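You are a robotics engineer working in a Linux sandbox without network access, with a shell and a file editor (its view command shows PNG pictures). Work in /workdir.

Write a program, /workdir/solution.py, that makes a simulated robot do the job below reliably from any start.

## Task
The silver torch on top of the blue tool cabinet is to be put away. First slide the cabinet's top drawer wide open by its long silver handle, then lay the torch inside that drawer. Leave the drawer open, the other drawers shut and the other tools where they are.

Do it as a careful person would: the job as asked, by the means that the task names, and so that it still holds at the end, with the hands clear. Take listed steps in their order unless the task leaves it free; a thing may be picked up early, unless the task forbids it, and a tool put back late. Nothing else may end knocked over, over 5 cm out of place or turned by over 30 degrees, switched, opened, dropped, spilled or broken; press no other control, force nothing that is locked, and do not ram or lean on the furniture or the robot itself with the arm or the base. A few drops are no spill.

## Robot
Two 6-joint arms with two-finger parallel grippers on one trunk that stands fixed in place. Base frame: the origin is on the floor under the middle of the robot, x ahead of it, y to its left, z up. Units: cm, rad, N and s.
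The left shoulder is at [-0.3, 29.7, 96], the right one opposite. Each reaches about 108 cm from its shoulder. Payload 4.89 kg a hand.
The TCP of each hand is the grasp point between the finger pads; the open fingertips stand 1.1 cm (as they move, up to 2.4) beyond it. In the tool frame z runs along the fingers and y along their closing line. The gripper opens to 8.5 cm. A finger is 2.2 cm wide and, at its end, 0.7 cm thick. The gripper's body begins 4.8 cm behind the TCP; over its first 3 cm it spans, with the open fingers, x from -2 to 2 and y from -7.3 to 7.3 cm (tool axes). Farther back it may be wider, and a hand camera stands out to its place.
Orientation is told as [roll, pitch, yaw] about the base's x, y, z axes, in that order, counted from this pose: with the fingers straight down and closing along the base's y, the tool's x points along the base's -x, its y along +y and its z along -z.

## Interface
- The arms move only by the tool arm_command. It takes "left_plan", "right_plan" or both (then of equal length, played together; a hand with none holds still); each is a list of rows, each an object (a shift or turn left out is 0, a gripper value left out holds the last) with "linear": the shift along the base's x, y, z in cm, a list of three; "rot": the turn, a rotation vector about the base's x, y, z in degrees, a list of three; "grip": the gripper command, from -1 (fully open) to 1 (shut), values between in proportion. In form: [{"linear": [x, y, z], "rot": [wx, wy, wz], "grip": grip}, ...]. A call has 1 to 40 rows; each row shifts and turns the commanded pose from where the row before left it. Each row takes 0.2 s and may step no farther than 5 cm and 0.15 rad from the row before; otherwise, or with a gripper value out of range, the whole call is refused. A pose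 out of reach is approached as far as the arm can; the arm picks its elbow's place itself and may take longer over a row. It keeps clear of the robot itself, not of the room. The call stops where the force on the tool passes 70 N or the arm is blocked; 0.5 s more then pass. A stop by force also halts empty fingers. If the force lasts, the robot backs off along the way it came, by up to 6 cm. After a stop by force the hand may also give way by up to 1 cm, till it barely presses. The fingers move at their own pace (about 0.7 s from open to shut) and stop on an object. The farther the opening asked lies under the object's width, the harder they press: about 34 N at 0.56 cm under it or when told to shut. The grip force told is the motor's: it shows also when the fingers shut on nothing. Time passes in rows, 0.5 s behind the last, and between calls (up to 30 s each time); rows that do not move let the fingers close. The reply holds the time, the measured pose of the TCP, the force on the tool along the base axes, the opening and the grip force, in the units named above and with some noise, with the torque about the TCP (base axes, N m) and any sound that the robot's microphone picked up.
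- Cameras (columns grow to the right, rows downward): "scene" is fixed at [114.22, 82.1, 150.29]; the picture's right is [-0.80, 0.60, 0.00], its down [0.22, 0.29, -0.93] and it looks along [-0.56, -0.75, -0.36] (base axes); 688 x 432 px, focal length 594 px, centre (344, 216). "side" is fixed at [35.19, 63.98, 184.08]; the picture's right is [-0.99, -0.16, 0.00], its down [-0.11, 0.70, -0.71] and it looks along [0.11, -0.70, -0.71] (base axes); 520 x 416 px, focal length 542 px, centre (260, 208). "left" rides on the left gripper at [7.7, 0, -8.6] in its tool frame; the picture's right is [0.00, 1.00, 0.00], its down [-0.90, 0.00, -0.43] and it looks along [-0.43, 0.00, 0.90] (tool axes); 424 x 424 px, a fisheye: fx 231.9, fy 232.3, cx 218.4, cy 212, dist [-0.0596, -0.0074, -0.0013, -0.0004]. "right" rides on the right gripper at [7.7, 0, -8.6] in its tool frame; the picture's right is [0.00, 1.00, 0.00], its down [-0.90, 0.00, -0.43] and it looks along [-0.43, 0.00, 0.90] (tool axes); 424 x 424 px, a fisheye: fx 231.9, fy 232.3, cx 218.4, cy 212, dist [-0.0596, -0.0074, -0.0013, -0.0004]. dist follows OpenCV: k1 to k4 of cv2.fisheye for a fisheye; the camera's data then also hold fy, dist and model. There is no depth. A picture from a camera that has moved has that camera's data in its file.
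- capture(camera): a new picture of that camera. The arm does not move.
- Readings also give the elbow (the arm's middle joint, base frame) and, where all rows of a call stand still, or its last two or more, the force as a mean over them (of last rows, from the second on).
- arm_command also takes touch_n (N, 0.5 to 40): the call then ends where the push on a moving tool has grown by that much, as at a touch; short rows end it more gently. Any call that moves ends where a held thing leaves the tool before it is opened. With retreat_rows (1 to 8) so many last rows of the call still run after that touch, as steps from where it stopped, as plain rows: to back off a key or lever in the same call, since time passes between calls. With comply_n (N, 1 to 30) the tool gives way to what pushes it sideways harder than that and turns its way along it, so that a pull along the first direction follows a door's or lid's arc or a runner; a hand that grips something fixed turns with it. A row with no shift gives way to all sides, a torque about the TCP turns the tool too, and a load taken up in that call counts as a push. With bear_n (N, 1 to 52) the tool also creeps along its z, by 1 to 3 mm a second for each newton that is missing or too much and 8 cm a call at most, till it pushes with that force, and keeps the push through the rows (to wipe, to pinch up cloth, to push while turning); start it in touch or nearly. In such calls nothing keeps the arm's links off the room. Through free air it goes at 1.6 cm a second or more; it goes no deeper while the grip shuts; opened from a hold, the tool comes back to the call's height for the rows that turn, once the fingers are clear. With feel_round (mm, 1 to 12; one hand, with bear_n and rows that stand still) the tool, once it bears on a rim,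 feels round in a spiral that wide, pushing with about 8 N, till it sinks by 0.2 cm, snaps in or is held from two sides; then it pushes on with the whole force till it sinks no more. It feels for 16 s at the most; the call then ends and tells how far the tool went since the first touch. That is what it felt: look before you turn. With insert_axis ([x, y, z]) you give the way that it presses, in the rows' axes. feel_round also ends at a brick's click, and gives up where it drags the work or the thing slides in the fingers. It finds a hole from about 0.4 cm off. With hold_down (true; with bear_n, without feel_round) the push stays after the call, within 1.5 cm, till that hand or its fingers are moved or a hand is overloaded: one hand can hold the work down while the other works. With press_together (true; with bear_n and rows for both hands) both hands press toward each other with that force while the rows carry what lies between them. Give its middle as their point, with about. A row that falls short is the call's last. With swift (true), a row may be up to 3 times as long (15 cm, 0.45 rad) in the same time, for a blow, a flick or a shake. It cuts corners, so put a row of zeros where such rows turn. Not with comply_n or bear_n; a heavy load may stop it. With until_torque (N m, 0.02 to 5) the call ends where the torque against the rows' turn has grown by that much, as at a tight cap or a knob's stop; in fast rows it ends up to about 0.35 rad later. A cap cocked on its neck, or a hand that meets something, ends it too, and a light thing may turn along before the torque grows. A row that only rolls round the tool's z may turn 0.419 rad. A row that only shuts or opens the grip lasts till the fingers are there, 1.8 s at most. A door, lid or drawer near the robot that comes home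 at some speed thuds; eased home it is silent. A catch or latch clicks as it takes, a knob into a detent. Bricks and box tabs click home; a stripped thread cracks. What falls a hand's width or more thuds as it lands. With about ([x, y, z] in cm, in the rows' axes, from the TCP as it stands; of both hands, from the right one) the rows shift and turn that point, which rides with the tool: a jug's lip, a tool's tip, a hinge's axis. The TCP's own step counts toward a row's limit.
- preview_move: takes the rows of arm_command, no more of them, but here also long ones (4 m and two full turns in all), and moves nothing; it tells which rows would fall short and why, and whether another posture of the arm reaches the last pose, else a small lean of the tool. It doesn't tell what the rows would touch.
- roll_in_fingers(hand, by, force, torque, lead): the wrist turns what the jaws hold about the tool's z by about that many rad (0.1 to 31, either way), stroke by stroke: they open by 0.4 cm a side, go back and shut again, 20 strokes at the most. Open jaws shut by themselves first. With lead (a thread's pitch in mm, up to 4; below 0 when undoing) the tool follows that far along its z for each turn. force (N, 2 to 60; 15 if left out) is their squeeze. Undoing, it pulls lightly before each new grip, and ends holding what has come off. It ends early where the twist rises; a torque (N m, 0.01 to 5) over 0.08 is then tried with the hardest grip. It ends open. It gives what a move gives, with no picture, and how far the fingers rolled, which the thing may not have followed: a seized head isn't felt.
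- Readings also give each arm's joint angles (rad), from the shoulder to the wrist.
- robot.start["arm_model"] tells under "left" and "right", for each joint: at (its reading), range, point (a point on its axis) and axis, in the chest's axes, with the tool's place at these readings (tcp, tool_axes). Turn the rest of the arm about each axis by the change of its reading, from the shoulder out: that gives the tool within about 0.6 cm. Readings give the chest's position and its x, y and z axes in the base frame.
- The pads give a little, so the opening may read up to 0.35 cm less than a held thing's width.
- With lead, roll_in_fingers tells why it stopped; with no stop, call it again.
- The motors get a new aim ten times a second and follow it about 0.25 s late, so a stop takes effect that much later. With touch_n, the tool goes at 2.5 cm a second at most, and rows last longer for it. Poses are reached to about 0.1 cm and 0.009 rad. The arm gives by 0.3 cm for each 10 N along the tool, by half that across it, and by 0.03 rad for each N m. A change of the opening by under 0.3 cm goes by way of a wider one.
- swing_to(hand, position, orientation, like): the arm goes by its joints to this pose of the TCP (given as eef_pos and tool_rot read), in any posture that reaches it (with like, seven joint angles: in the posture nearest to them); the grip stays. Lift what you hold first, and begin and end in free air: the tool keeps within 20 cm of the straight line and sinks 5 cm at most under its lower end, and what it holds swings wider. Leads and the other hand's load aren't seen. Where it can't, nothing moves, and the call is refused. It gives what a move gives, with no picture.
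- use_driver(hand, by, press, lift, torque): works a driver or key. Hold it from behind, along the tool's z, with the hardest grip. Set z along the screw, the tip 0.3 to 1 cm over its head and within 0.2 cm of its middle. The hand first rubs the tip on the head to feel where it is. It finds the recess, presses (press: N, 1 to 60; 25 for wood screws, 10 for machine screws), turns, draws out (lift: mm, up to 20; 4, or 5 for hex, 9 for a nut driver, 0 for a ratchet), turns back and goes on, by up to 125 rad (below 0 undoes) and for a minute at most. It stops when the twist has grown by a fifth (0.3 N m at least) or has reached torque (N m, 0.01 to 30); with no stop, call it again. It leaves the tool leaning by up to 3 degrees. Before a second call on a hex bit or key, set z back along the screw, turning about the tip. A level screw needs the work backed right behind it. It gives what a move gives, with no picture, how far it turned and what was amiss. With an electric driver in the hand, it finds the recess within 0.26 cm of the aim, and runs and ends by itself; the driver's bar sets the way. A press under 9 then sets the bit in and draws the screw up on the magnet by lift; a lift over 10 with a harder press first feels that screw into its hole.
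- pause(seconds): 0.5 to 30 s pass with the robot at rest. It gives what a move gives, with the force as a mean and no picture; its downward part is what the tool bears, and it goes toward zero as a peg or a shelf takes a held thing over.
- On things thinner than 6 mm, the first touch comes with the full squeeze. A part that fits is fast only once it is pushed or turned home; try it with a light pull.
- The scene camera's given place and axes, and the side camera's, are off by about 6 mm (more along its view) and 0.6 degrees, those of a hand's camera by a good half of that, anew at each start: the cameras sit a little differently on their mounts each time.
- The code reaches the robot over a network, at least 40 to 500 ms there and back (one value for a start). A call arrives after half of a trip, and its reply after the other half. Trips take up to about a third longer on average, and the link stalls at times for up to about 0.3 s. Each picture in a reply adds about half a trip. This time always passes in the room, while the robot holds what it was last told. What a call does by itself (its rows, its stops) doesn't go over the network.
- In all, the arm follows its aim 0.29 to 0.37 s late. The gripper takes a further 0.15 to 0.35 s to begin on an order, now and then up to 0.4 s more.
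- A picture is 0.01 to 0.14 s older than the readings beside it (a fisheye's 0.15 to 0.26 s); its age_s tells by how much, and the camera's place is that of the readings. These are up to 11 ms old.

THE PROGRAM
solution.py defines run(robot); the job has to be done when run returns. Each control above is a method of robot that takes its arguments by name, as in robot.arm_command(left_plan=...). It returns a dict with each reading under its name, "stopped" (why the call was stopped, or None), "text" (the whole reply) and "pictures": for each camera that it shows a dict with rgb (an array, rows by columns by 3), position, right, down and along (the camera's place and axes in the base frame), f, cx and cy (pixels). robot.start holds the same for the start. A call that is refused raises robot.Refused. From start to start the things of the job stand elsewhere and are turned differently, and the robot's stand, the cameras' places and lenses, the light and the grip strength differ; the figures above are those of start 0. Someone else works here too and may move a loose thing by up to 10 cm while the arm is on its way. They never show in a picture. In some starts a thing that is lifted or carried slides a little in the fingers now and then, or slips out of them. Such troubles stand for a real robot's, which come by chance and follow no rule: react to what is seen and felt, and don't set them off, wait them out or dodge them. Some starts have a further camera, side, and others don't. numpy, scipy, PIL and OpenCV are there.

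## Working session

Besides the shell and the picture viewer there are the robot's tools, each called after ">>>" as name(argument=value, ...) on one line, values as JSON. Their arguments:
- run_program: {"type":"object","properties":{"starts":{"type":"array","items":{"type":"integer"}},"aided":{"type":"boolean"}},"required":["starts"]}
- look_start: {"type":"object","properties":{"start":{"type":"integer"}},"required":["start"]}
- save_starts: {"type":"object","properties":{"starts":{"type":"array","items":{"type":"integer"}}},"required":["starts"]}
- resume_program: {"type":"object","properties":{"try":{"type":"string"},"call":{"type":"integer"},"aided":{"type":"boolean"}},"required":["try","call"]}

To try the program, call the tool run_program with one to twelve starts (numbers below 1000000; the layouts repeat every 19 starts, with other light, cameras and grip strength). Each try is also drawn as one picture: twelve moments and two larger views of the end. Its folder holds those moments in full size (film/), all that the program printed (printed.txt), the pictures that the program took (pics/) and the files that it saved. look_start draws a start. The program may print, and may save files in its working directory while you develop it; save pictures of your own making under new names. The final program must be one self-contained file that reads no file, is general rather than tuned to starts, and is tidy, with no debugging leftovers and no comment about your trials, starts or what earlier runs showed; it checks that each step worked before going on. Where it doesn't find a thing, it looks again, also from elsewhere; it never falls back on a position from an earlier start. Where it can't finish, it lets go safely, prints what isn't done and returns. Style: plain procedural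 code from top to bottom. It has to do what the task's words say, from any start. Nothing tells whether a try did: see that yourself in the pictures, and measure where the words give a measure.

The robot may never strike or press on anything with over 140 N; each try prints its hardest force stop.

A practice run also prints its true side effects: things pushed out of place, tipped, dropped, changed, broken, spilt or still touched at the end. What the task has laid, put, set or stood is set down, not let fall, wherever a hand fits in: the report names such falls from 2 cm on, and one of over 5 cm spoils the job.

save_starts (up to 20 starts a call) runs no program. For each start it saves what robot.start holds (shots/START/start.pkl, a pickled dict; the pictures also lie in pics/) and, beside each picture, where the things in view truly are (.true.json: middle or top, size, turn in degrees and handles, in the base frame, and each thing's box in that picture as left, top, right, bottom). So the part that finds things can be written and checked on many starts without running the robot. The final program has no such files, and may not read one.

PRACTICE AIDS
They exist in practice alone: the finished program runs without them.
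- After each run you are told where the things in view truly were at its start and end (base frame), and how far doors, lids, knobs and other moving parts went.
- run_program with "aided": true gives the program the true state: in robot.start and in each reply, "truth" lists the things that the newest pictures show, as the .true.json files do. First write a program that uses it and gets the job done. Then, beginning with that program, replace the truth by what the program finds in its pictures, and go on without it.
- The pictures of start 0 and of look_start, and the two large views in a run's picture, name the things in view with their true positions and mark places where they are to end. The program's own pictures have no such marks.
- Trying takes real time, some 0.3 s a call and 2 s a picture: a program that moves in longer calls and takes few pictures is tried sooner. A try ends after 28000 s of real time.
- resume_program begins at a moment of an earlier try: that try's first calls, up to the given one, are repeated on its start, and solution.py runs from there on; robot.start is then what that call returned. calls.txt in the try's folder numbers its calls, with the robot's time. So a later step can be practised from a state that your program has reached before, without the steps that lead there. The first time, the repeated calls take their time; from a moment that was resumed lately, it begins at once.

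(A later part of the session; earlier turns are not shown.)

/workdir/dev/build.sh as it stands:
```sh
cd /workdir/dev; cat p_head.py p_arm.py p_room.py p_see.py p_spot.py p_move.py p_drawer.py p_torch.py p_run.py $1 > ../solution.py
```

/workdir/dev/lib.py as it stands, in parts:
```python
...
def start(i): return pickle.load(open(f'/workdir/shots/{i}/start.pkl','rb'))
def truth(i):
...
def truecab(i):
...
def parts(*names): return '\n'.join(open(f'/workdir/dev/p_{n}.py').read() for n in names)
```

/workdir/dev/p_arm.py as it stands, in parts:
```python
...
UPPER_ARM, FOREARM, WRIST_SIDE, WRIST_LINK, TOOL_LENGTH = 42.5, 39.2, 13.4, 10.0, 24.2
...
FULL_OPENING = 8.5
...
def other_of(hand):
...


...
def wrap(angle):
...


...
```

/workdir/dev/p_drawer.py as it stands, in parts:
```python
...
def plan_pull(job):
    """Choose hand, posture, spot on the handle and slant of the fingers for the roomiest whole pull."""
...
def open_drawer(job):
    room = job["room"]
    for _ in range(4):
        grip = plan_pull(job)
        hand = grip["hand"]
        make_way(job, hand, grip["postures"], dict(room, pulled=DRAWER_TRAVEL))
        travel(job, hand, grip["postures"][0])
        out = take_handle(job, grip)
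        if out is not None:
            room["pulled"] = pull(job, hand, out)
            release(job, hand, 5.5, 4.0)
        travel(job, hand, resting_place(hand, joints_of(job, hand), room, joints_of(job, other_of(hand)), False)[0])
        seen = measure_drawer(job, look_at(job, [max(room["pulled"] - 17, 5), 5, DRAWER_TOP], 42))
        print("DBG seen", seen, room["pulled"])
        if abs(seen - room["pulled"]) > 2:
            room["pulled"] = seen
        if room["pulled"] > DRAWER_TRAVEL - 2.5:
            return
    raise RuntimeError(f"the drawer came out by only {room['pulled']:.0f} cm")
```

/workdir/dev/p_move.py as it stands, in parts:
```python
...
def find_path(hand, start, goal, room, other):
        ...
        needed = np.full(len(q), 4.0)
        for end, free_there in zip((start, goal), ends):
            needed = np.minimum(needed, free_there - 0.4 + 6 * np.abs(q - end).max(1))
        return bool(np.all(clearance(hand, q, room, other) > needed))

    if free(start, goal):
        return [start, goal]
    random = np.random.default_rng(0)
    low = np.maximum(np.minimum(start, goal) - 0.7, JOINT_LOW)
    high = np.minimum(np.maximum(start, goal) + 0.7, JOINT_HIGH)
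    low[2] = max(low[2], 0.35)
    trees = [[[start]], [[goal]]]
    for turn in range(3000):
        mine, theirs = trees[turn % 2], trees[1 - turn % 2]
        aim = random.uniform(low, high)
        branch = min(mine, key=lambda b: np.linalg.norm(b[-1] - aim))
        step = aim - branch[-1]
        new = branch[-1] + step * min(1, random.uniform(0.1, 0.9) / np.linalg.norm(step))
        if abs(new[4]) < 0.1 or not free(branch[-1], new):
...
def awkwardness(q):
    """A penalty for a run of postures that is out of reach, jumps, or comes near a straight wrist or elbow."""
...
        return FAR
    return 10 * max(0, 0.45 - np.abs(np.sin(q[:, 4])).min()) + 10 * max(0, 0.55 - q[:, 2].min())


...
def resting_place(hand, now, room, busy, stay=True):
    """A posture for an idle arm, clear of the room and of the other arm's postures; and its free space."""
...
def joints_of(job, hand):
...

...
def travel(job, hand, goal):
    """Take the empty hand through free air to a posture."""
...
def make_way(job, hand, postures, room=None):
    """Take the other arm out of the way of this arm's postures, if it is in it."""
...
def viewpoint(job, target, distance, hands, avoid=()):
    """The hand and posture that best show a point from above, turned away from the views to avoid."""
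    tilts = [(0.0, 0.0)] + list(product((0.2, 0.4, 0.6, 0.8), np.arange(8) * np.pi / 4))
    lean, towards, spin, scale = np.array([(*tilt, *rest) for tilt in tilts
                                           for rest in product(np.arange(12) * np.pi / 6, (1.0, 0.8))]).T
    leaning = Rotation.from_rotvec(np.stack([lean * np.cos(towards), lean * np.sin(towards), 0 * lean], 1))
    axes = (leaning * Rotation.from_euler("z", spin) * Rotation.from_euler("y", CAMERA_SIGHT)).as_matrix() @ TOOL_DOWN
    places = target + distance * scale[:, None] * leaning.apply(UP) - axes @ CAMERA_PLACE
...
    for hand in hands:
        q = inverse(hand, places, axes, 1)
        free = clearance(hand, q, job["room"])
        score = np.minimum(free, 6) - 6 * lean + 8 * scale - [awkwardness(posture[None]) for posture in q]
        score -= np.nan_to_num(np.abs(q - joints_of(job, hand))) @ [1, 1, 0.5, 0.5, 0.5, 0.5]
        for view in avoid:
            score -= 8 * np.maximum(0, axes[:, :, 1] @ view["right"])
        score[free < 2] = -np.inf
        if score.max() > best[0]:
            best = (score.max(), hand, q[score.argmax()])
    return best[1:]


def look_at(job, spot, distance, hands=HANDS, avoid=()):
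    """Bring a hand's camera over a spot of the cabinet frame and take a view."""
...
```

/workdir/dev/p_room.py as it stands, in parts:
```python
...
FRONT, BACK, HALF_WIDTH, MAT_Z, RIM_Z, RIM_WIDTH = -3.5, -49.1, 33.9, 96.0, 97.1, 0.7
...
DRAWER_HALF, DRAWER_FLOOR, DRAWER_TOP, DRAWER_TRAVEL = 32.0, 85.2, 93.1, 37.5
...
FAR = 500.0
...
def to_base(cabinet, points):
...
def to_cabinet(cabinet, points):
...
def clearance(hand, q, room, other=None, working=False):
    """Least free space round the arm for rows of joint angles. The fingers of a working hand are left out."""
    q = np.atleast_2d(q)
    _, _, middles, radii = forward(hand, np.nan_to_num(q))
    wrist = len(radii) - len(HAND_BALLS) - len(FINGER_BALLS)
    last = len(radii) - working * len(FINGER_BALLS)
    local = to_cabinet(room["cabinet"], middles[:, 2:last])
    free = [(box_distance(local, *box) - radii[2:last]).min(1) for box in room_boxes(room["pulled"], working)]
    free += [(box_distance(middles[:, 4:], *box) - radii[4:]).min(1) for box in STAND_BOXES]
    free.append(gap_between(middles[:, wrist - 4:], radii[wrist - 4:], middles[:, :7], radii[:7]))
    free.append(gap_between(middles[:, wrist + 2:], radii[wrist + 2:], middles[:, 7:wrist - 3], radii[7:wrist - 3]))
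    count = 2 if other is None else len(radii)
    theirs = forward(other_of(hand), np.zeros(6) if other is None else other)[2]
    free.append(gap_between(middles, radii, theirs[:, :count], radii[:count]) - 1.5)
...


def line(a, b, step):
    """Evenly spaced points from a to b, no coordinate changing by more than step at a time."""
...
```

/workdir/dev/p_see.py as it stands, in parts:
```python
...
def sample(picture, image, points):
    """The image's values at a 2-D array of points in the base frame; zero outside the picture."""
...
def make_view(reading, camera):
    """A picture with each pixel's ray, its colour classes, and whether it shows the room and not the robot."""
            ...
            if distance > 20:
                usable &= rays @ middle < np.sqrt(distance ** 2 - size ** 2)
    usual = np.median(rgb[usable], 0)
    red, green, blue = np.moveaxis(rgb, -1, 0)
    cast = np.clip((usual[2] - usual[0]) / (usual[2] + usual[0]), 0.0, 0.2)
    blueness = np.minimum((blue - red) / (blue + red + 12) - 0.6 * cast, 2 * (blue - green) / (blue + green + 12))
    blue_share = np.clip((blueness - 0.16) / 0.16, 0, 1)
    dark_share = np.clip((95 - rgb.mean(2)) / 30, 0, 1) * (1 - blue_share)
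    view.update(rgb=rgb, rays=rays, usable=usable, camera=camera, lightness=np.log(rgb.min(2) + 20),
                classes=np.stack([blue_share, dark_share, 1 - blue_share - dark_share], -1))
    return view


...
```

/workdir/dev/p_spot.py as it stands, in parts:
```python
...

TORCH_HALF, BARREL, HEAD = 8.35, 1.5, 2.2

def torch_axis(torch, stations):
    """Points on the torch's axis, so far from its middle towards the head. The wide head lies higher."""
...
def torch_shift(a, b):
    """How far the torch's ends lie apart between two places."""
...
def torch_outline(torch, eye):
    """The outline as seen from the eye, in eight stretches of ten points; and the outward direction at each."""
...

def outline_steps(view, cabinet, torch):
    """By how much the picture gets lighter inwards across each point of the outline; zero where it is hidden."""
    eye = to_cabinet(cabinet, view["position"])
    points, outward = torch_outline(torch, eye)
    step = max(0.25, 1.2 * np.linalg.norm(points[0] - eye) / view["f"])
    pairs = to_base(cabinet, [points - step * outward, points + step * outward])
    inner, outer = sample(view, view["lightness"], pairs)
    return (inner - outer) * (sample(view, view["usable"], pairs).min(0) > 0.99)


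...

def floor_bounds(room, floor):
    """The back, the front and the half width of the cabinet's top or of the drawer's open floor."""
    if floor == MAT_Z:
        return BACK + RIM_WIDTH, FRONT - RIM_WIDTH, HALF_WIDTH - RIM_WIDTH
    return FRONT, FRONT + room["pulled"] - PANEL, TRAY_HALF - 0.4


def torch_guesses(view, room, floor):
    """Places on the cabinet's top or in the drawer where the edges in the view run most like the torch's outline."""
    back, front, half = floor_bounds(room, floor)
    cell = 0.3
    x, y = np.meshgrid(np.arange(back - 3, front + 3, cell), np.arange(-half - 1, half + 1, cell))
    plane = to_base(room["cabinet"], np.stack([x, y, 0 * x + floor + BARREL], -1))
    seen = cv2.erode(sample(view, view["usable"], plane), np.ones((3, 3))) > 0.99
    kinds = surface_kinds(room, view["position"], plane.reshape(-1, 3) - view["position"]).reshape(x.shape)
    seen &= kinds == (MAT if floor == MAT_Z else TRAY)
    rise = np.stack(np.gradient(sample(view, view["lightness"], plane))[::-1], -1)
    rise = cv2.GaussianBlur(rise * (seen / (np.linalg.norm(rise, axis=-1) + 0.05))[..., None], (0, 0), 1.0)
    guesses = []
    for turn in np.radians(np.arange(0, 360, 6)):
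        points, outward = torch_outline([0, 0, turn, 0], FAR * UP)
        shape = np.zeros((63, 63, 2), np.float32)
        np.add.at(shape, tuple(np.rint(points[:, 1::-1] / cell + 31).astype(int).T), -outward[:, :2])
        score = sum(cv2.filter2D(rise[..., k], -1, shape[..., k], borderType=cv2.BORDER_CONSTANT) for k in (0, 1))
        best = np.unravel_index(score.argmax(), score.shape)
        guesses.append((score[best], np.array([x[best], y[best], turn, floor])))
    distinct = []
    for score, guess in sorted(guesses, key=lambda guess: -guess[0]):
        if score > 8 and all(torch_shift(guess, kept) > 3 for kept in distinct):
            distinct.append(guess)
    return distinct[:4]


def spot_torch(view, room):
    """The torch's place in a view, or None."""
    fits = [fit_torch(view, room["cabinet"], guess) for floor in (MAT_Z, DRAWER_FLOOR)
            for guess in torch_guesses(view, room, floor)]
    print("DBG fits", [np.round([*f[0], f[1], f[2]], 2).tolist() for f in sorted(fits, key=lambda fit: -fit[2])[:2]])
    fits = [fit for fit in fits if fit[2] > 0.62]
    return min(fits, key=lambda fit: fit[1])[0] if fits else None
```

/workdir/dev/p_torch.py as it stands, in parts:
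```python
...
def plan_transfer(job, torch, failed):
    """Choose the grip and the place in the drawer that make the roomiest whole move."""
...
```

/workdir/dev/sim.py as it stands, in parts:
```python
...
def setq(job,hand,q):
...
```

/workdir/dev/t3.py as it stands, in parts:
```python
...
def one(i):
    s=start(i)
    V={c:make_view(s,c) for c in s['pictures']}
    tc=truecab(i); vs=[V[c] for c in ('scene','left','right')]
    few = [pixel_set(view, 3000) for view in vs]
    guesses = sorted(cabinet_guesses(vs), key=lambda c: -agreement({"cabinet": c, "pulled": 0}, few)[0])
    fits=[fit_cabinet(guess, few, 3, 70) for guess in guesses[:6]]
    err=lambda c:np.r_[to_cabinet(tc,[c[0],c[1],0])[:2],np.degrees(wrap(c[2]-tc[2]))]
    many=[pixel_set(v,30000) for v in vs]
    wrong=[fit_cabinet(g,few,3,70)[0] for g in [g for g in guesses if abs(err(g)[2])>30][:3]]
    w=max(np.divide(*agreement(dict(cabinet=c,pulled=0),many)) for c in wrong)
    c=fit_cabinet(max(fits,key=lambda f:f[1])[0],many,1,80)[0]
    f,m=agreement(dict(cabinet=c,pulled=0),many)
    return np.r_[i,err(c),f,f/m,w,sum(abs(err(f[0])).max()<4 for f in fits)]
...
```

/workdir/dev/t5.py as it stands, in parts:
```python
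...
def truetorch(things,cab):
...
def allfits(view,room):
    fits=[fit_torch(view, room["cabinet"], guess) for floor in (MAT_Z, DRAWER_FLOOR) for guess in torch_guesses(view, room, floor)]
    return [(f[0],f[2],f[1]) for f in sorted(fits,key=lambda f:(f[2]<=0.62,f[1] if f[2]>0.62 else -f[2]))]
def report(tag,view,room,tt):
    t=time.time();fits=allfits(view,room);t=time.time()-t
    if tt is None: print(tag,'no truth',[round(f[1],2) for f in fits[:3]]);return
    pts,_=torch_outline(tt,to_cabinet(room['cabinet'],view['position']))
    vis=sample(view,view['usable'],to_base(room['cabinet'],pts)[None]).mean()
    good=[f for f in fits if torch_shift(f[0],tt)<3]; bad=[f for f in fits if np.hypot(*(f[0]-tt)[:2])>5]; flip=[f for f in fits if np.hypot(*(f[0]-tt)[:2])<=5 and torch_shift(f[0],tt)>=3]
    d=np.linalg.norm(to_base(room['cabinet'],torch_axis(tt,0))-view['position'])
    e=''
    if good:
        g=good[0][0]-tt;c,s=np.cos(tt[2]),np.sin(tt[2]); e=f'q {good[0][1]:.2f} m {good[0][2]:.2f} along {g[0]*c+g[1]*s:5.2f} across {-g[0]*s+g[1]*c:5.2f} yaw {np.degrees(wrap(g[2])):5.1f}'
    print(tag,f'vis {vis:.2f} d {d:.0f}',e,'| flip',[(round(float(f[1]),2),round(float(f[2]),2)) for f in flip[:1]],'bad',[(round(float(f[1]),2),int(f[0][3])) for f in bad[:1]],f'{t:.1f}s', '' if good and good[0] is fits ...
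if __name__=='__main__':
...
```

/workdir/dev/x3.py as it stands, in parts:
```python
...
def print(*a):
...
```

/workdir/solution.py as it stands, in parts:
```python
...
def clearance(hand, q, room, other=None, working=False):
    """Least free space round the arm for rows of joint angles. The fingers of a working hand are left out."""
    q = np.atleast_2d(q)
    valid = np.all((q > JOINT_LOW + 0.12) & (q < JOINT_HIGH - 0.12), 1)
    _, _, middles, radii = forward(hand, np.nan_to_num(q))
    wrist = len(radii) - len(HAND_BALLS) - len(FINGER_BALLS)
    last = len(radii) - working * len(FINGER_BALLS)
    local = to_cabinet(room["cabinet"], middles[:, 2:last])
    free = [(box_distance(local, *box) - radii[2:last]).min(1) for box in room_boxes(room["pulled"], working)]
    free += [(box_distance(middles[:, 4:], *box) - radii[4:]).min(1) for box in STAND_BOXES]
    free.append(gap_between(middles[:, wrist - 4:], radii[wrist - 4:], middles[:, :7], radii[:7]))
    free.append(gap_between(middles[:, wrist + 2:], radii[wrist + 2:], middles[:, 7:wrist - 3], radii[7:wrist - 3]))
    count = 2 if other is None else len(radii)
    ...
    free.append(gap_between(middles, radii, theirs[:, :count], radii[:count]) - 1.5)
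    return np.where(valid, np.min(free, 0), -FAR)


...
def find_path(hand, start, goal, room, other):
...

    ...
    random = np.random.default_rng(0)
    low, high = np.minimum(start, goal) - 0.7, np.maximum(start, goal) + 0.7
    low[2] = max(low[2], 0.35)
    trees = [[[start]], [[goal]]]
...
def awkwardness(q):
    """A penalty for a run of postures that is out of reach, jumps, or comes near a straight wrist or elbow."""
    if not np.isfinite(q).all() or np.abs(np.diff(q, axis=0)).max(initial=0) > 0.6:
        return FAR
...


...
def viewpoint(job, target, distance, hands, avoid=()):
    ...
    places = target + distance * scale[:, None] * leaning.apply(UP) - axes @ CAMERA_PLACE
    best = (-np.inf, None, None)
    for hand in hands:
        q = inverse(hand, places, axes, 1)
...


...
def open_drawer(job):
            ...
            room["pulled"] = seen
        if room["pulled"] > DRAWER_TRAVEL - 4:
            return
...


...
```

```bash
cd /workdir/dev; python3 - <<'EOF'
s=open('p_room.py').read()
s=s.replace("    valid = np.all((q > JOINT_LOW + 0.12) & (q < JOINT_HIGH - 0.12), 1)\n","")
s=s.replace("return np.where(valid, np.min(free, 0), -FAR)","return np.where(np.isfinite(q).all(1), np.min(free, 0), -FAR)")
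open('p_room.py','w').write(s)
s=open('p_arm.py').read()
s=s.replace("JOINT_LOW = np.array([-2.967, -1.658, 0.035, -1.152, -2.967, -3.054])","JOINT_LOW = np.array([-2.967, -1.658, 0.035, -1.152, -2.967, -3.054]) + 0.12      # with a margin to the stops")
s=s.replace("JOINT_HIGH = np.array([2.967, 1.955, 2.862, 4.765, 2.967, 3.054])","JOINT_HIGH = np.array([2.967, 1.955, 2.862, 4.765, 2.967, 3.054]) - 0.12")
open('p_arm.py','w').write(s)
s=open('p_move.py').read()
s=s.replace("""    low, high = np.minimum(start, goal) - 0.7, np.maximum(start, goal) + 0.7
""","""    low = np.maximum(np.minimum(start, goal) - 0.7, JOINT_LOW)
    high = np.minimum(np.maximum(start, goal) + 0.7, JOINT_HIGH)
""")
s=s.replace("if not np.isfinite(q).all() or np.abs(np.diff","if not np.all((q > JOINT_LOW) & (q < JOINT_HIGH)) or np.abs(np.diff")
s=s.replace("    best = (-np.inf, None, None)\n    for hand in hands:","    best = (-FAR / 2, None, None)\n    for hand in hands:")
open('p_move.py','w').write(s)
s=open('p_drawer.py').read()
s=s.replace('room["pulled"] > DRAWER_TRAVEL - 4','room["pulled"] > DRAWER_TRAVEL - 2.5')
open('p_drawer.py','w').write(s)
EOF
grep -n "JOINT_LOW\|FAR / 2" p_*.py
cat > sim4.py <<'EOF'
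# offline: whole sequence of planned motions, with the least model clearance of every travel
import sim
from sim import *
exec(parts('spot','torch'),sim.__dict__)
from t5 import truetorch
import io,contextlib
worst=[]
def swing2(job,hand,q):
    a=joints_of(job,hand);c=clearance(hand,line(a,q,0.02),job['room'],joints_of(job,other_of(hand)));worst.append(c.min());setq(job,hand,q);return True
sim.swing=swing2
for i in map(int,sys.argv[1:]):
    t=time.time();out=[]
    def note(n): out.append(f'{n} {min(worst+[99]):.1f}/{len(worst)}');worst.clear()
    job=dict(robot=Rob,reading=start(i),room=dict(cabinet=truecab(i),pulled=0.))
    try:
      with contextlib.redirect_stdout(io.StringIO()):
        v=look_at(job,[-14,0,MAT_Z],42); v=look_at(job,[-14,0,MAT_Z],42,avoid=[v]);note('survey')
        g=plan_pull(job);h=g['hand']; make_way(job,h,g['postures'],dict(job['room'],pulled=37.5)); travel(job,h,g['postures'][0]);note('handle')
        setq(job,h,g['postures'][-1]); job['room']['pulled']=37.5
        travel(job,h,resting_place(h,joints_of(job,h),job['room'],joints_of(job,other_of(h)),False)[0]);note('leave')
        look_at(job,[20,5,DRAWER_TOP],42); look_at(job,[-26,16,MAT_Z],38);note('look')
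        p=sim.plan_transfer(job,truetorch(truth(i).values(),truecab(i)),[]);h=p['hand'];make_way(job,h,p['postures']);travel(job,h,p['postures'][0]);note('hover')
        setq(job,h,p['postures'][-3]);look_at(job,[*p['goal'][:2],DRAWER_FLOOR],38);note('end')
    except RuntimeError as e: out.append(str(e))
    print(i,*out,round(time.time()-t,1),flush=True)
EOF
(OMP_NUM_THREADS=1 python3 sim4.py $(seq 0 9) & OMP_NUM_THREADS=1 python3 sim4.py $(seq 10 18); wait)
```

```text
p_arm.py:9:JOINT_LOW = np.array([-2.967, -1.658, 0.035, -1.152, -2.967, -3.054]) + 0.12      # with a margin to the stops
p_arm.py:85:    middle = (JOINT_LOW + JOINT_HIGH) / 2
p_move.py:18:    low = np.maximum(np.minimum(start, goal) - 0.7, JOINT_LOW)
p_move.py:68:    if not np.all((q > JOINT_LOW) & (q < JOINT_HIGH)) or np.abs(np.diff(q, axis=0)).max(initial=0) > 0.6:
p_move.py:182:    best = (-FAR / 2, None, None)
0 survey 8.6/9 handle 4.1/6 leave 1.2/6 look 8.1/4 hover 5.2/5 end 6.5/2 9.1
10 survey 3.5/10 handle 4.5/11 leave 0.7/10 look 4.0/12 hover 5.0/3 end 4.8/4 12.0
1 survey 8.5/9 handle 4.2/6 leave 1.2/6 look 8.1/4 hover 2.8/5 end 6.5/3 8.5
2 survey 7.6/7 handle 4.0/7 leave 1.2/6 look 5.4/6 hover 3.4/5 end 6.4/2 10.5
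3 survey 6.0/9 handle 4.3/6 leave 1.2/6 look 8.1/4 hover 5.2/7 end 6.5/2 11.1
11 survey 5.6/9 handle 4.3/9 leave 1.2/12 look 5.9/9 hover 2.4/9 end 6.5/2 27.5
12 survey 5.2/7 handle 4.2/8 leave 1.4/6 look 5.2/5 hover 4.2/2 end 5.2/2 11.8
4 survey 3.3/7 handle 4.5/6 leave 1.2/6 look 5.4/6 hover 1.5/7 end 5.7/4 12.3
13 survey 6.1/7 handle 4.0/6 leave 1.2/6 look 5.4/6 hover 4.2/8 end 5.2/2 11.6
5 survey 5.8/8 handle 4.2/6 leave 1.2/6 look 5.8/9 hover 2.8/9 end 6.4/2 15.1
14 survey 9.2/7 handle 4.4/10 leave 0.7/9 look 6.3/8 hover 5.2/8 end 3.2/2 11.6
6 survey 8.7/9 handle 4.3/6 leave 1.2/6 look 8.1/4 hover 5.2/5 end 6.5/2 10.3
7 survey 8.8/11 handle 5.0/5 leave 1.4/7 look 7.2/4 hover 5.2/8 end 6.5/2 10.9
8 survey 7.6/7 handle 4.2/6 leave 1.2/6 look 5.4/6 hover 4.2/4 end 6.3/2 13.0
15 survey 4.0/9 handle 4.5/7 leave 1.2/12 look 5.9/9 hover 2.6/5 end 3.3/8 33.2
9 survey 4.6/7 handle 4.0/7 leave 1.2/6 look 5.4/6 hover 3.3/7 end 6.5/3 10.3
16 survey 6.9/7 handle 4.3/6 leave 1.2/6 look 5.4/6 hover 3.8/8 end 6.3/2 10.6
17 survey 8.7/9 handle 4.5/4 leave 0.7/3 look 7.8/5 hover 4.0/8 end 3.9/3 8.8
18 survey 4.3/7 handle 4.7/10 leave 1.0/10 look 4.2/7 hover 5.0/6 end 3.9/2 11.7
```

```bash
cd /workdir/dev; cp p_spot.py old_spot.py; python3 - <<'EOF'
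s=open('p_spot.py').read()
a=s.index('def outline_steps'); b=s.index('def floor_bounds')
s=s[:a]+'''def outline_marks(view, cabinet, torch):
    """For each point of the outline, up to 1: how plain the picture is outside it, and how unlike that inside."""
    eye = to_cabinet(cabinet, view["position"])
    points, outward = torch_outline(torch, eye)
    blur = max(0.2, 1.1 * np.linalg.norm(points[0] - eye) / view["f"])
    offsets = np.array([blur, blur + 0.4, blur + 0.8, -blur, -blur - 0.4, -blur - 0.8])
    across = to_base(cabinet, points + offsets[:, None, None] * outward)
    tones = sample(view, view["tones"], across)
    unlike = np.tanh(np.abs(tones[1:] - tones[0]).max(-1) / SAT)
    return (W_IN @ unlike[2:] - W_OUT @ unlike[:2]) * (sample(view, view["usable"], across).min(0) > 0.99)


def fit_torch(view, cabinet, torch):
    """Shift and turn a torch to where its outline fits best: its place, its misfit, and how whole it shows."""
    c, s = np.cos(torch[2]), np.sin(torch[2])

    def placed(change):
        return torch + change @ np.array([[c, s, 0, 0], [-s, c, 0, 0], [0, 0, 0.12, 0]])

    def misfit(change):
        return -outline_marks(view, cabinet, placed(change)).mean()

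    change = np.zeros(3)
    for reach in (0.5, 0.2):
        change = min((change + [slide, 0, 0] for slide in np.arange(-3, 3.1, 0.25)), key=misfit)
        change = minimize(misfit, change, method="Nelder-Mead",
                          options={"initial_simplex": change + reach * np.vstack([np.zeros(3), np.eye(3)]),
                                   "maxfev": 40}).x
    stretches = outline_marks(view, cabinet, placed(change)).reshape(8, 10).mean(1)
    return placed(change), misfit(change), np.sort(stretches)[:4].mean()


'''+s[b:]
a=s.index('    rise = np.stack(np.gradient'); b=s.index('    distinct = []')
s=s[:a]+'''    tones = sample(view, view["tones"], plane)
    levels = np.clip(80 * (tones - 2.5), 0, 255).astype(np.uint8)
    unlike = np.abs(levels.astype(np.float32) - cv2.medianBlur(levels, 37)).max(-1) / 80
    unlike = seen * (np.tanh(unlike / 0.2) - 0.3).astype(np.float32)
    u, v = np.meshgrid(cell * np.arange(-36, 37), cell * np.arange(-36, 37))
    guesses = []
    for turn in np.radians(np.arange(0, 180, 6)):
        c, s = np.cos(turn), np.sin(turn)
        outside = np.maximum(np.abs(u * c + v * s) - TORCH_HALF, np.abs(v * c - u * s) - BARREL)
        shape = (outside < 0) / np.sum(outside < 0) - (np.abs(outside - 1.6) < 0.8) / np.sum(np.abs(outside - 1.6) < 0.8)
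        score = cv2.filter2D(unlike, -1, shape, borderType=cv2.BORDER_CONSTANT)
        best = np.unravel_index(score.argmax(), score.shape)
        guesses.append((score[best], np.array([x[best], y[best], turn, floor])))
'''+s[b:]
s=s.replace("score > 8 and all(torch_shift(guess, kept) > 3 for kept in distinct)","score > 0.15 and all(np.linalg.norm((guess - kept)[:2]) > 3 for kept in distinct)")
s=s.replace("    return distinct[:4]","    return [guess + [0, 0, flip, 0] for guess in distinct[:3] for flip in (0, np.pi)]")
s=s.replace("TORCH_HALF, BARREL, HEAD =","SAT=0.15;W_IN=np.array([.4,.3,.3]);W_OUT=np.array([.5,.5])\nTORCH_HALF, BARREL, HEAD =")
open('p_spot.py','w').write(s)
s=open('p_see.py').read()
s=s.replace("lightness=np.log(rgb.min(2) + 20)","lightness=np.log(rgb.min(2) + 20), tones=np.log(rgb + 20)")
open('p_see.py','w').write(s)
s=open('t5.py').read()
s=s.replace("key=lambda f:(f[2]<=0.62,f[1] if f[2]>0.62 else -f[2])","key=lambda f:f[1]")
s=s.replace("[(round(float(f[1]),2),int(f[0][3])) for f in bad[:1]]","[(round(float(max(f[1] for f in bad)),2),round(float(f[2]),2),int(f[0][3])) for f in bad[:1]]")
s=s.replace("    print(tag,f'vis","    print(tag,int(tt[3]),f'vis")
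open('t5.py','w').write(s)
EOF
export OMP_NUM_THREADS=1; (python3 t5.py '../runs/007_*/view*.pkl' > /tmp/a.txt & python3 t5.py '../runs/008_*/view*.pkl' > /tmp/b.txt; wait); cat /tmp/a.txt /tmp/b.txt
```

```text
007_start0/view01.pkl 96 vis 0.63 d 44 q 0.12 m -0.44 along  0.11 across  0.34 yaw   0.8 | flip [(0.07, -0.34)] bad [(0.31, -0.42, 96)] 1.8s 
007_start0/view02.pkl 96 vis 1.00 d 41 q 0.54 m -0.64 along  0.25 across -0.04 yaw   0.9 | flip [(0.26, -0.47)] bad [(0.08, -0.16, 96)] 1.8s 
007_start0/view03.pkl 96 vis 0.49 d 56  | flip [(0.0, -0.21)] bad [(0.3, -0.38, 96)] 3.3s   <<<
007_start0/view04.pkl 96 vis 0.74 d 37 q 0.26 m -0.47 along  0.26 across -0.10 yaw   0.4 | flip [(0.12, -0.37)] bad [(0.12, -0.2, 96)] 2.0s 
007_start0/view05.pkl 96 vis 1.00 d 26 q 0.63 m -0.69 along  0.28 across -0.20 yaw   0.5 | flip [(0.21, -0.43)] bad [(0.19, -0.35, 85)] 3.4s 
007_start0/view06.pkl 96 vis 1.00 d 20 q 0.59 m -0.67 along -0.28 across -0.15 yaw   0.5 | flip [(0.23, -0.44)] bad [(0.24, -0.45, 85)] 2.9s 
007_start10/view01.pkl 96 vis 0.19 d 53  | flip [] bad [(0.22, -0.46, 96)] 2.4s   <<<
007_start10/view02.pkl 96 vis 1.00 d 52  | flip [] bad [(0.26, -0.4, 96)] 2.5s   <<<
007_start10/view03.pkl 96 vis 0.18 d 67  | flip [] bad [(0.26, -0.49, 96)] 5.0s   <<<
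007_start10/view04.pkl 96 vis 0.57 d 39  | flip [] bad [(0.18, -0.29, 96)] 3.7s   <<<
007_start10/view05.pkl 96 vis 1.00 d 26  | flip [] bad [(0.09, -0.34, 85)] 2.5s   <<<
007_start10/view06.pkl 96 vis 0.91 d 20  | flip [] bad [(0.25, -0.41, 96)] 1.9s   <<<
007_start12/view01.pkl 96 vis 1.00 d 46 q 0.09 m -0.24 along  0.07 across  1.26 yaw  11.9 | flip [(0.22, -0.31)] bad [(0.26, -0.41, 96)] 1.8s   <<<
007_start12/view02.pkl 96 vis 0.20 d 46  | flip [] bad [(0.29, -0.48, 96)] 2.0s   <<<
007_start12/view03.pkl 96 vis 1.00 d 56 q 0.22 m -0.42 along  0.37 across  1.01 yaw   2.5 | flip [(0.21, -0.36)] bad [(0.26, -0.42, 96)] 3.6s   <<<
007_start12/view04.pkl 96 vis 1.00 d 39 q 0.08 m -0.23 along -0.29 across  1.04 yaw  11.8 | flip [(0.15, -0.27)] bad [(0.22, -0.41, 85)] 4.4s   <<<
007_start12/view05.pkl 96 vis 1.00 d 26  | flip [(0.21, -0.35)] bad [(0.12, -0.28, 96)] 3.3s   <<<
007_start12/view06.pkl 96 vis 1.00 d 20  | flip [(0.16, -0.29)] bad [(0.23, -0.42, 85)] 4.2s   <<<
007_start17/view01.pkl 96 vis 1.00 d 50 q 0.46 m -0.60 along  0.54 across  0.03 yaw   1.1 | flip [(0.18, -0.34)] bad [(0.23, -0.34, 96)] 1.9s 
007_start17/view02.pkl 96 vis 1.00 d 50 q 0.43 m -0.58 along -0.09 across  0.94 yaw   1.0 | flip [(0.17, -0.33)] bad [(0.17, -0.36, 96)] 1.6s 
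007_start17/view03.pkl 96 vis 0.20 d 65  | flip [] bad [(0.25, -0.36, 85)] 3.3s   <<<
007_start17/view04.pkl 96 vis 1.00 d 38 q 0.54 m -0.65 along  0.13 across  0.65 yaw   0.6 | flip [(0.19, -0.38)] bad [(0.31, -0.47, 85)] 3.5s 
007_start17/view05.pkl 96 vis 1.00 d 26 q 0.71 m -0.76 along  0.21 across  0.46 yaw   0.2 | flip [(0.19, -0.43)] bad [(0.14, -0.43, 96)] 1.4s 
007_start17/view06.pkl 96 vis 1.00 d 20 q 0.40 m -0.55 along -0.23 across  0.22 yaw   0.7 | flip [(0.16, -0.36)] bad [(0.03, -0.21, 96)] 1.6s 
008_start0/view01.pkl 96 vis 0.87 d 43 q 0.36 m -0.56 along -0.23 across  0.28 yaw   0.1 | flip [(-0.09, -0.25)] bad [(0.12, -0.27, 96)] 2.0s 
008_start0/view02.pkl 96 vis 1.00 d 41 q 0.63 m -0.69 along  0.22 across  0.04 yaw   0.6 | flip [(0.28, -0.46)] bad [(0.12, -0.26, 96)] 1.7s 
008_start0/view03.pkl 96 vis 0.00 d 56  | flip [] bad [(0.18, -0.32, 96)] 3.4s   <<<
008_start0/view04.pkl 96 vis 0.00 d 56  | flip [] bad [(0.17, -0.31, 96)] 3.5s   <<<
008_start0/view05.pkl 96 vis 1.00 d 37 q 0.57 m -0.63 along  0.29 across -0.07 yaw   0.6 | flip [(0.05, -0.33)] bad [(0.16, -0.26, 96)] 2.9s 
008_start0/view06.pkl 96 vis 1.00 d 22 q 0.57 m -0.66 along -0.37 across -0.08 yaw   0.2 | flip [(0.11, -0.25)] bad [(0.26, -0.45, 85)] 3.9s 
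008_start0/view07.pkl 85 vis 1.00 d 36 q 0.56 m -0.64 along -0.52 across -0.14 yaw   0.8 | flip [(0.24, -0.48)] bad [(0.23, -0.34, 96)] 4.8s 
008_start0/view08.pkl 85 vis 1.00 d 28 q 0.59 m -0.66 along  0.02 across -0.32 yaw   1.1 | flip [(0.25, -0.46)] bad [(0.12, -0.27, 85)] 4.1s 
008_start0/view09.pkl 85 vis 1.00 d 63  | flip [(0.17, -0.35)] bad [(0.13, -0.29, 96)] 3.9s   <<<
008_start0/view10.pkl 85 vis 0.75 d 56  | flip [(0.14, -0.29)] bad [(0.16, -0.29, 85)] 3.9s   <<<
008_start0/view11.pkl 85 vis 0.62 d 59  | flip [(0.21, -0.34)] bad [(0.22, -0.35, 96)] 4.2s   <<<
008_start0/view12.pkl 85 vis 0.11 d 48  | flip [] bad [(0.2, -0.39, 96)] 4.4s   <<<
008_start0/view13.pkl 85 vis 1.00 d 39 q 0.51 m -0.63 along -0.34 across  0.14 yaw   0.7 | flip [(0.25, -0.5)] bad [(0.12, -0.26, 85)] 4.3s 
008_start10/view01.pkl 96 vis 0.30 d 53  | flip [] bad [(0.27, -0.46, 96)] 2.1s   <<<
008_start10/view02.pkl 96 vis 0.72 d 51 q -0.06 m -0.23 along  0.76 across -0.78 yaw  -6.1 | flip [(0.01, -0.3)] bad [(0.15, -0.38, 96)] 2.0s   <<<
008_start10/view03.pkl 96 vis 0.00 d 65  | flip [] bad [(0.32, -0.53, 96)] 3.7s   <<<
008_start10/view04.pkl 96 vis 1.00 d 38 q 0.33 m -0.50 along  0.31 across -0.37 yaw   1.1 | flip [(0.15, -0.31)] bad [(0.31, -0.47, 85)] 3.5s 
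008_start10/view05.pkl 96 vis 1.00 d 22  | flip [(0.07, -0.15)] bad [(0.07, -0.18, 96)] 2.0s   <<<
008_start10/view06.pkl 85 vis 1.00 d 37 q 0.59 m -0.65 along  0.17 across -0.38 yaw   0.6 | flip [(0.28, -0.46)] bad [(0.08, -0.28, 96)] 3.5s 
008_start17/view01.pkl 96 vis 1.00 d 50 q 0.45 m -0.60 along  0.46 across  0.37 yaw   0.8 | flip [(0.18, -0.33)] bad [(0.3, -0.42, 96)] 2.1s 
008_start17/view02.pkl 96 vis 1.00 d 53 q 0.44 m -0.62 along  0.33 across -0.56 yaw   0.6 | flip [(0.12, -0.34)] bad [(0.32, -0.46, 96)] 1.7s 
008_start17/view03.pkl 96 vis 0.00 d 65  | flip [] bad [(0.22, -0.41, 96)] 3.0s   <<<
008_start17/view04.pkl 96 vis 1.00 d 40 q 0.45 m -0.59 along  0.53 across  0.27 yaw   0.8 | flip [(0.18, -0.34)] bad [(0.31, -0.51, 85)] 3.0s 
008_start17/view05.pkl 96 vis 1.00 d 22 q 0.52 m -0.59 along -0.12 across  0.39 yaw   0.7 | flip [(0.2, -0.43)] bad [(0.22, -0.43, 96)] 2.2s 
008_start17/view06.pkl 85 vis 1.00 d 36 q 0.27 m -0.43 along  0.24 across  0.20 yaw  -3.8 | flip [(0.14, -0.37)] bad [(0.16, -0.39, 85)] 4.0s 
008_start17/view07.pkl 85 vis 1.00 d 28 q 0.30 m -0.44 along  0.20 across -0.96 yaw  -3.5 | flip [(0.23, -0.39)] bad [(0.14, -0.26, 85)] 1.9s 
008_start17/view08.pkl 85 vis 0.81 d 59 q 0.22 m -0.42 along -1.29 across  0.34 yaw   0.7 | flip [(0.22, -0.39)] bad [(0.34, -0.52, 85)] 3.5s   <<<
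008_start17/view09.pkl 85 vis 0.79 d 60 q 0.17 m -0.34 along -2.51 across  0.53 yaw   5.3 | flip [(0.33, -0.51)] bad [(0.15, -0.28, 85)] 3.8s   <<<
008_start17/view10.pkl 85 vis 0.79 d 64 q 0.14 m -0.37 along  1.37 across  0.85 yaw   4.2 | flip [(0.14, -0.39)] bad [(0.29, -0.49, 85)] 4.1s   <<<
008_start17/view11.pkl 85 vis 0.00 d 58  | flip [] bad [(0.25, -0.39, 85)] 3.8s   <<<
008_start17/view12.pkl 85 vis 1.00 d 37 q 0.40 m -0.56 along  0.33 across  0.27 yaw   1.9 | flip [(0.16, -0.4)] bad [(0.12, -0.25, 96)] 3.5s 
008_start4/view01.pkl 96 vis 1.00 d 53 q 0.17 m -0.45 along -0.11 across -0.69 yaw  -2.5 | flip [(0.1, -0.35)] bad [(0.09, -0.18, 96)] 2.0s 
008_start4/view02.pkl 96 vis 1.00 d 48 q 0.27 m -0.44 along -0.27 across -0.57 yaw  -0.3 | flip [(0.13, -0.25)] bad [(0.08, -0.27, 96)] 1.5s 
008_start4/view03.pkl 96 vis 0.00 d 71  | flip [] bad [(0.23, -0.32, 85)] 3.2s   <<<
008_start4/view04.pkl 96 vis 1.00 d 39  | flip [(0.16, -0.24)] bad [(0.33, -0.53, 85)] 3.5s   <<<
008_start4/view05.pkl 96 vis 1.00 d 23  | flip [(0.02, -0.16)] bad [(0.13, -0.3, 96)] 1.6s   <<<
008_start4/view06.pkl 85 vis 1.00 d 37 q 0.32 m -0.39 along  0.06 across -2.03 yaw  -2.6 | flip [(0.19, -0.35)] bad [(0.13, -0.25, 96)] 3.6s 
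```

```bash
cd /workdir/dev; cp p_spot.py try_spot.py; cat > m12.py <<'EOF'
from t5 import *
fs=sys.argv[1:]
im=Image.new('RGB',(1440,180*len(fs)))
for k,f in enumerate(fs):
    c,r,room,st=pickle.load(open('../runs/'+f+'.pkl','rb'));v=make_view(r,c);tt=truetorch(r['truth'],room['cabinet'])
    cab=room['cabinet'];c,s=np.cos(tt[2]),np.sin(tt[2])
    U,V=np.meshgrid(np.arange(-14.4,14.4,.08),np.arange(-7.2,7.2,.08))
    P=to_base(cab,np.stack([tt[0]+U*c-V*s,tt[1]+U*s+V*c,0*U+tt[3]+1.85],-1))
    scale=v['f']/(v['position'][2]-tt[3]); odd=lambda x:int(x*scale)//2*2+1
    T=v['tones'];lev=np.clip(80*(T-2.5),0,255).astype('u1')
    un=np.abs(lev.astype('f4')-cv2.medianBlur(lev,odd(11))).max(-1)/80
    disc=cv2.getStructuringElement(cv2.MORPH_ELLIPSE,(odd(2.5),)*2)
    un=cv2.morphologyEx(un,cv2.MORPH_CLOSE,disc)
    g=T.mean(2); lap=np.abs(g-cv2.GaussianBlur(g,(0,0),max(1.2,0.2*scale)))
    lap=cv2.morphologyEx(cv2.morphologyEx(lap,cv2.MORPH_CLOSE,disc),cv2.MORPH_OPEN,disc)
    top=cv2.morphologyEx(g,cv2.MORPH_CLOSE,disc)
    for j,I in enumerate((v['rgb'],255*np.tanh(un/.2),255*np.tanh(lap/.02),(top-3.8)*160)):
        im.paste(Image.fromarray(sample(v,I,P).clip(0,255).astype('u1')).convert('RGB'),(360*j,180*k))
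im.save('z.png')
EOF
python3 m12.py 008_start0/view{07,08,13} 008_start17/view{06,07,12} 008_start4/view06 008_start10/view06
```

```text
(no output)
```

View /workdir/dev/z.png

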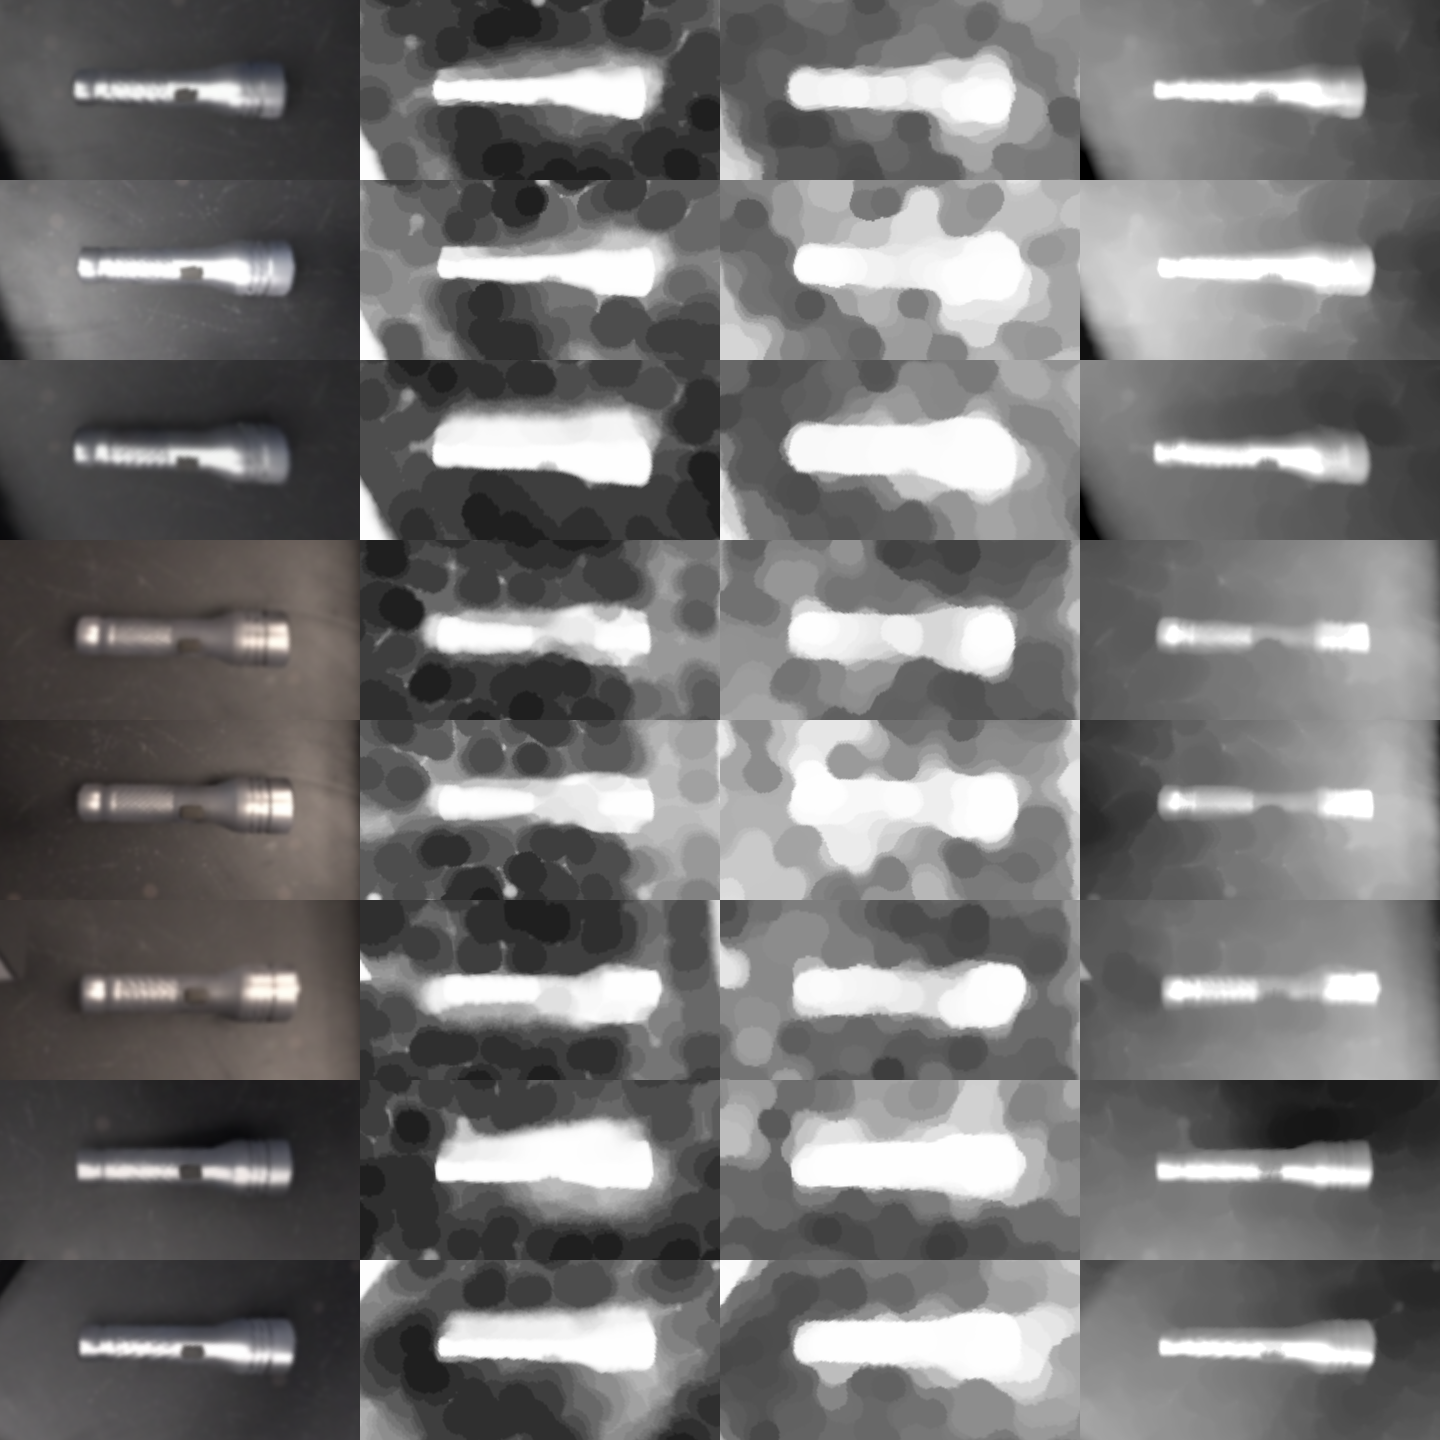

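```bash
cd /workdir/dev; python3 - <<'EOF'
s=open('old_spot.py').read()
s=s.replace('view["lightness"]','view["standout"]')
s=s.replace('def outline_steps','''def standout(view, floor):
    """An image that is high on the torch: it is lighter than the mat and has more detail than the drawer's floor."""
    scale = view["f"] / (view["position"][2] - floor)
    lightness, grey = np.log(view["rgb"].min(2) + 20), np.log(view["rgb"].mean(2) + 20)
    detail = np.abs(grey - cv2.GaussianBlur(grey, (0, 0), max(1.2, 0.2 * scale)))
    disc = cv2.getStructuringElement(cv2.MORPH_ELLIPSE, (int(DISC * scale) * 2 + 1,) * 2)
    for operation in (cv2.MORPH_CLOSE, cv2.MORPH_OPEN):
        detail = cv2.morphologyEx(detail, operation, disc)
    if ERODE: detail = cv2.erode(detail, cv2.getStructuringElement(cv2.MORPH_ELLIPSE, (max(1,int(ERODE * scale)) * 2 + 1,) * 2))
    detail = cv2.GaussianBlur(detail, (0, 0), 0.15 * scale)
    return KL * lightness + KD * np.log(np.minimum(detail, CAP) + 0.005)


def outline_steps''')
s=s.replace("TORCH_HALF, BARREL, HEAD =","KL,KD,DISC,ERODE,CAP=1,0.3,1.25,0,1\nTORCH_HALF, BARREL, HEAD =")
a=s.index('def spot_torch')
s=s[:a]+'''def spot_torch(view, room):
    """The torch's place in a view, or None."""
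    fits = []
    for floor in (MAT_Z, DRAWER_FLOOR):
        view = dict(view, standout=standout(view, floor))
        fits += [fit_torch(view, room["cabinet"], guess) for guess in torch_guesses(view, room, floor)]
    print("DBG fits", [np.round([*f[0], f[1], f[2]], 2).tolist() for f in sorted(fits, key=lambda fit: -fit[2])[:2]])
    fits = [fit for fit in fits if fit[2] > 0.62]
    return min(fits, key=lambda fit: fit[1])[0] if fits else None
'''
open('p_spot.py','w').write(s)
s=open('p_see.py').read()
s=s.replace(", lightness=np.log(rgb.min(2) + 20), tones=np.log(rgb + 20)","")
open('p_see.py','w').write(s)
EOF
cat > t6.py <<'EOF'
# detector statistics over logged views, for given parameter settings
from lib import *
import sys
exec(parts('head','arm','room','see','spot'))
from t5 import truetorch
def load(pats):
    out=[]
    for f in sorted(sum([glob.glob(a) for a in pats],[])):
        c,r,room,st=pickle.load(open(f,'rb'))
        if room is None or not r['truth']: continue
        v=make_view(r,c);tt=truetorch(r['truth'],room['cabinet']);vis=d=0
        if tt is not None:
            pts,_=torch_outline(tt,to_cabinet(room['cabinet'],v['position']));vis=sample(v,v['usable'],to_base(room['cabinet'],pts)[None]).mean()
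            d=np.linalg.norm(to_base(room['cabinet'],torch_axis(tt,0))-v['position'])
        out.append((f[8:-4],v,room,tt,vis,d))
    return out
def allfits(view,room):
    fits=[]
    for floor in (MAT_Z,DRAWER_FLOOR):
        view=dict(view,standout=standout(view,floor));fits+=[fit_torch(view,room['cabinet'],g) for g in torch_guesses(view,room,floor)]
    return sorted(fits,key=lambda f:f[1])
def stats(data,verbose=False):
    R={96.:[],85.2:[]};B={96.:[0],85.2:[0]}
    for tag,v,room,tt,vis,d in data:
        fits=allfits(v,room)
        for f in fits:
            if tt is None or np.linalg.norm(to_base(room['cabinet'],torch_axis(f[0],0)-torch_axis(tt,0))-to_base(room['cabinet'],[0,0,0]))>7:
                B[f[0][3]].append(f[2])
                if verbose and f[2]>0.55: print('  false',tag,np.round(f[0],1),round(f[1],2),round(f[2],2))
        if vis<0.97 or d>50: continue
        good=[f for f in fits if torch_shift(f[0],tt)<3];flip=[f for f in fits if np.hypot(*(f[0]-tt)[:2])<=5 and torch_shift(f[0],tt)>=3]
        if not good: row=[0,-1,9,9,9]
        else:
            g=good[0][0]-tt;c,s=np.cos(tt[2]),np.sin(tt[2]);row=[good[0][2],(flip[0][1] if flip else 0)-good[0][1],abs(g[0]*c+g[1]*s),abs(g[1]*c-g[0]*s),abs(np.degrees(wrap(g[2])))]
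        R[tt[3]].append(row)
        if verbose and (row[0]<0.75 or row[1]<0.06 or row[3]>0.8): print('  weak',tag,tt[3],round(d),np.round(row,2))
    for k in R:
        a=np.array(R[k]);print(f'  floor {k} n {len(a)} q low',np.round(np.sort(a[:,0])[:4],2),'flipgap',np.round(np.sort(a[:,1])[:3],2),'err med',np.round(np.median(a[:,2:],0),2),'max',np.round(a[:,2:].max(0),2),'false',np.round(np.sort(B[k])[::-1][:3],2),flush=True)
if __name__=='__main__':
    data=load(sys.argv[1].split(','))
    for setting in sys.argv[2:]:
        exec(setting);print(setting);stats(data,len(sys.argv)==3)
EOF
export OMP_NUM_THREADS=1; P='../runs/00[78]_*/view*.pkl'; (python3 t6.py "$P" "KL,KD=1,0.2" "KL,KD=1,0.4" > /tmp/a.txt & python3 t6.py "$P" "KL,KD=0,0.4" "KL,KD,ERODE=0.5,0.3,0.25" > /tmp/b.txt; wait); cat /tmp/a.txt /tmp/b.txt
```

```text
KL,KD=1,0.2
  floor 96.0 n 24 q low [0.8  0.99 1.   1.  ] flipgap [0.11 0.14 0.15] err med [0.33 0.26 0.47] max [0.61 0.86 1.63] false [0.56 0.47 0.44]
  floor 85.2 n 8 q low [0.73 0.79 0.87 0.92] flipgap [0.01 0.03 0.07] err med [0.23 0.27 1.39] max [0.4  0.74 3.66] false [0.43 0.41 0.38]
KL,KD=1,0.4
  floor 96.0 n 24 q low [0.95 1.   1.   1.  ] flipgap [0.06 0.09 0.1 ] err med [0.29 0.24 0.57] max [0.62 0.87 3.47] false [0.62 0.54 0.53]
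  floor 85.2 n 8 q low [0.89 0.98 1.   1.  ] flipgap [0.06 0.07 0.1 ] err med [0.21 0.23 1.13] max [0.55 0.71 3.7 ] false [0.66 0.54 0.5 ]
KL,KD=0,0.4
  floor 96.0 n 24 q low [0. 0. 0. 0.] flipgap [-1. -1. -1.] err med [0.33 0.52 1.8 ] max [9. 9. 9.] false [0.66 0.66 0.58]
  floor 85.2 n 8 q low [0.56 0.64 0.72 0.75] flipgap [-0.    0.06  0.1 ] err med [0.18 0.27 2.29] max [0.35 0.79 4.79] false [0.67 0.65 0.65]
KL,KD,ERODE=0.5,0.3,0.25
  floor 96.0 n 24 q low [0.8  0.95 0.98 0.99] flipgap [0.12 0.13 0.15] err med [0.33 0.25 0.53] max [0.67 0.84 2.07] false [0.52 0.49 0.48]
  floor 85.2 n 8 q low [0.85 0.95 0.95 0.99] flipgap [0.06 0.07 0.07] err med [0.17 0.35 1.  ] max [0.4  0.63 2.64] false [0.57 0.55 0.55]
```

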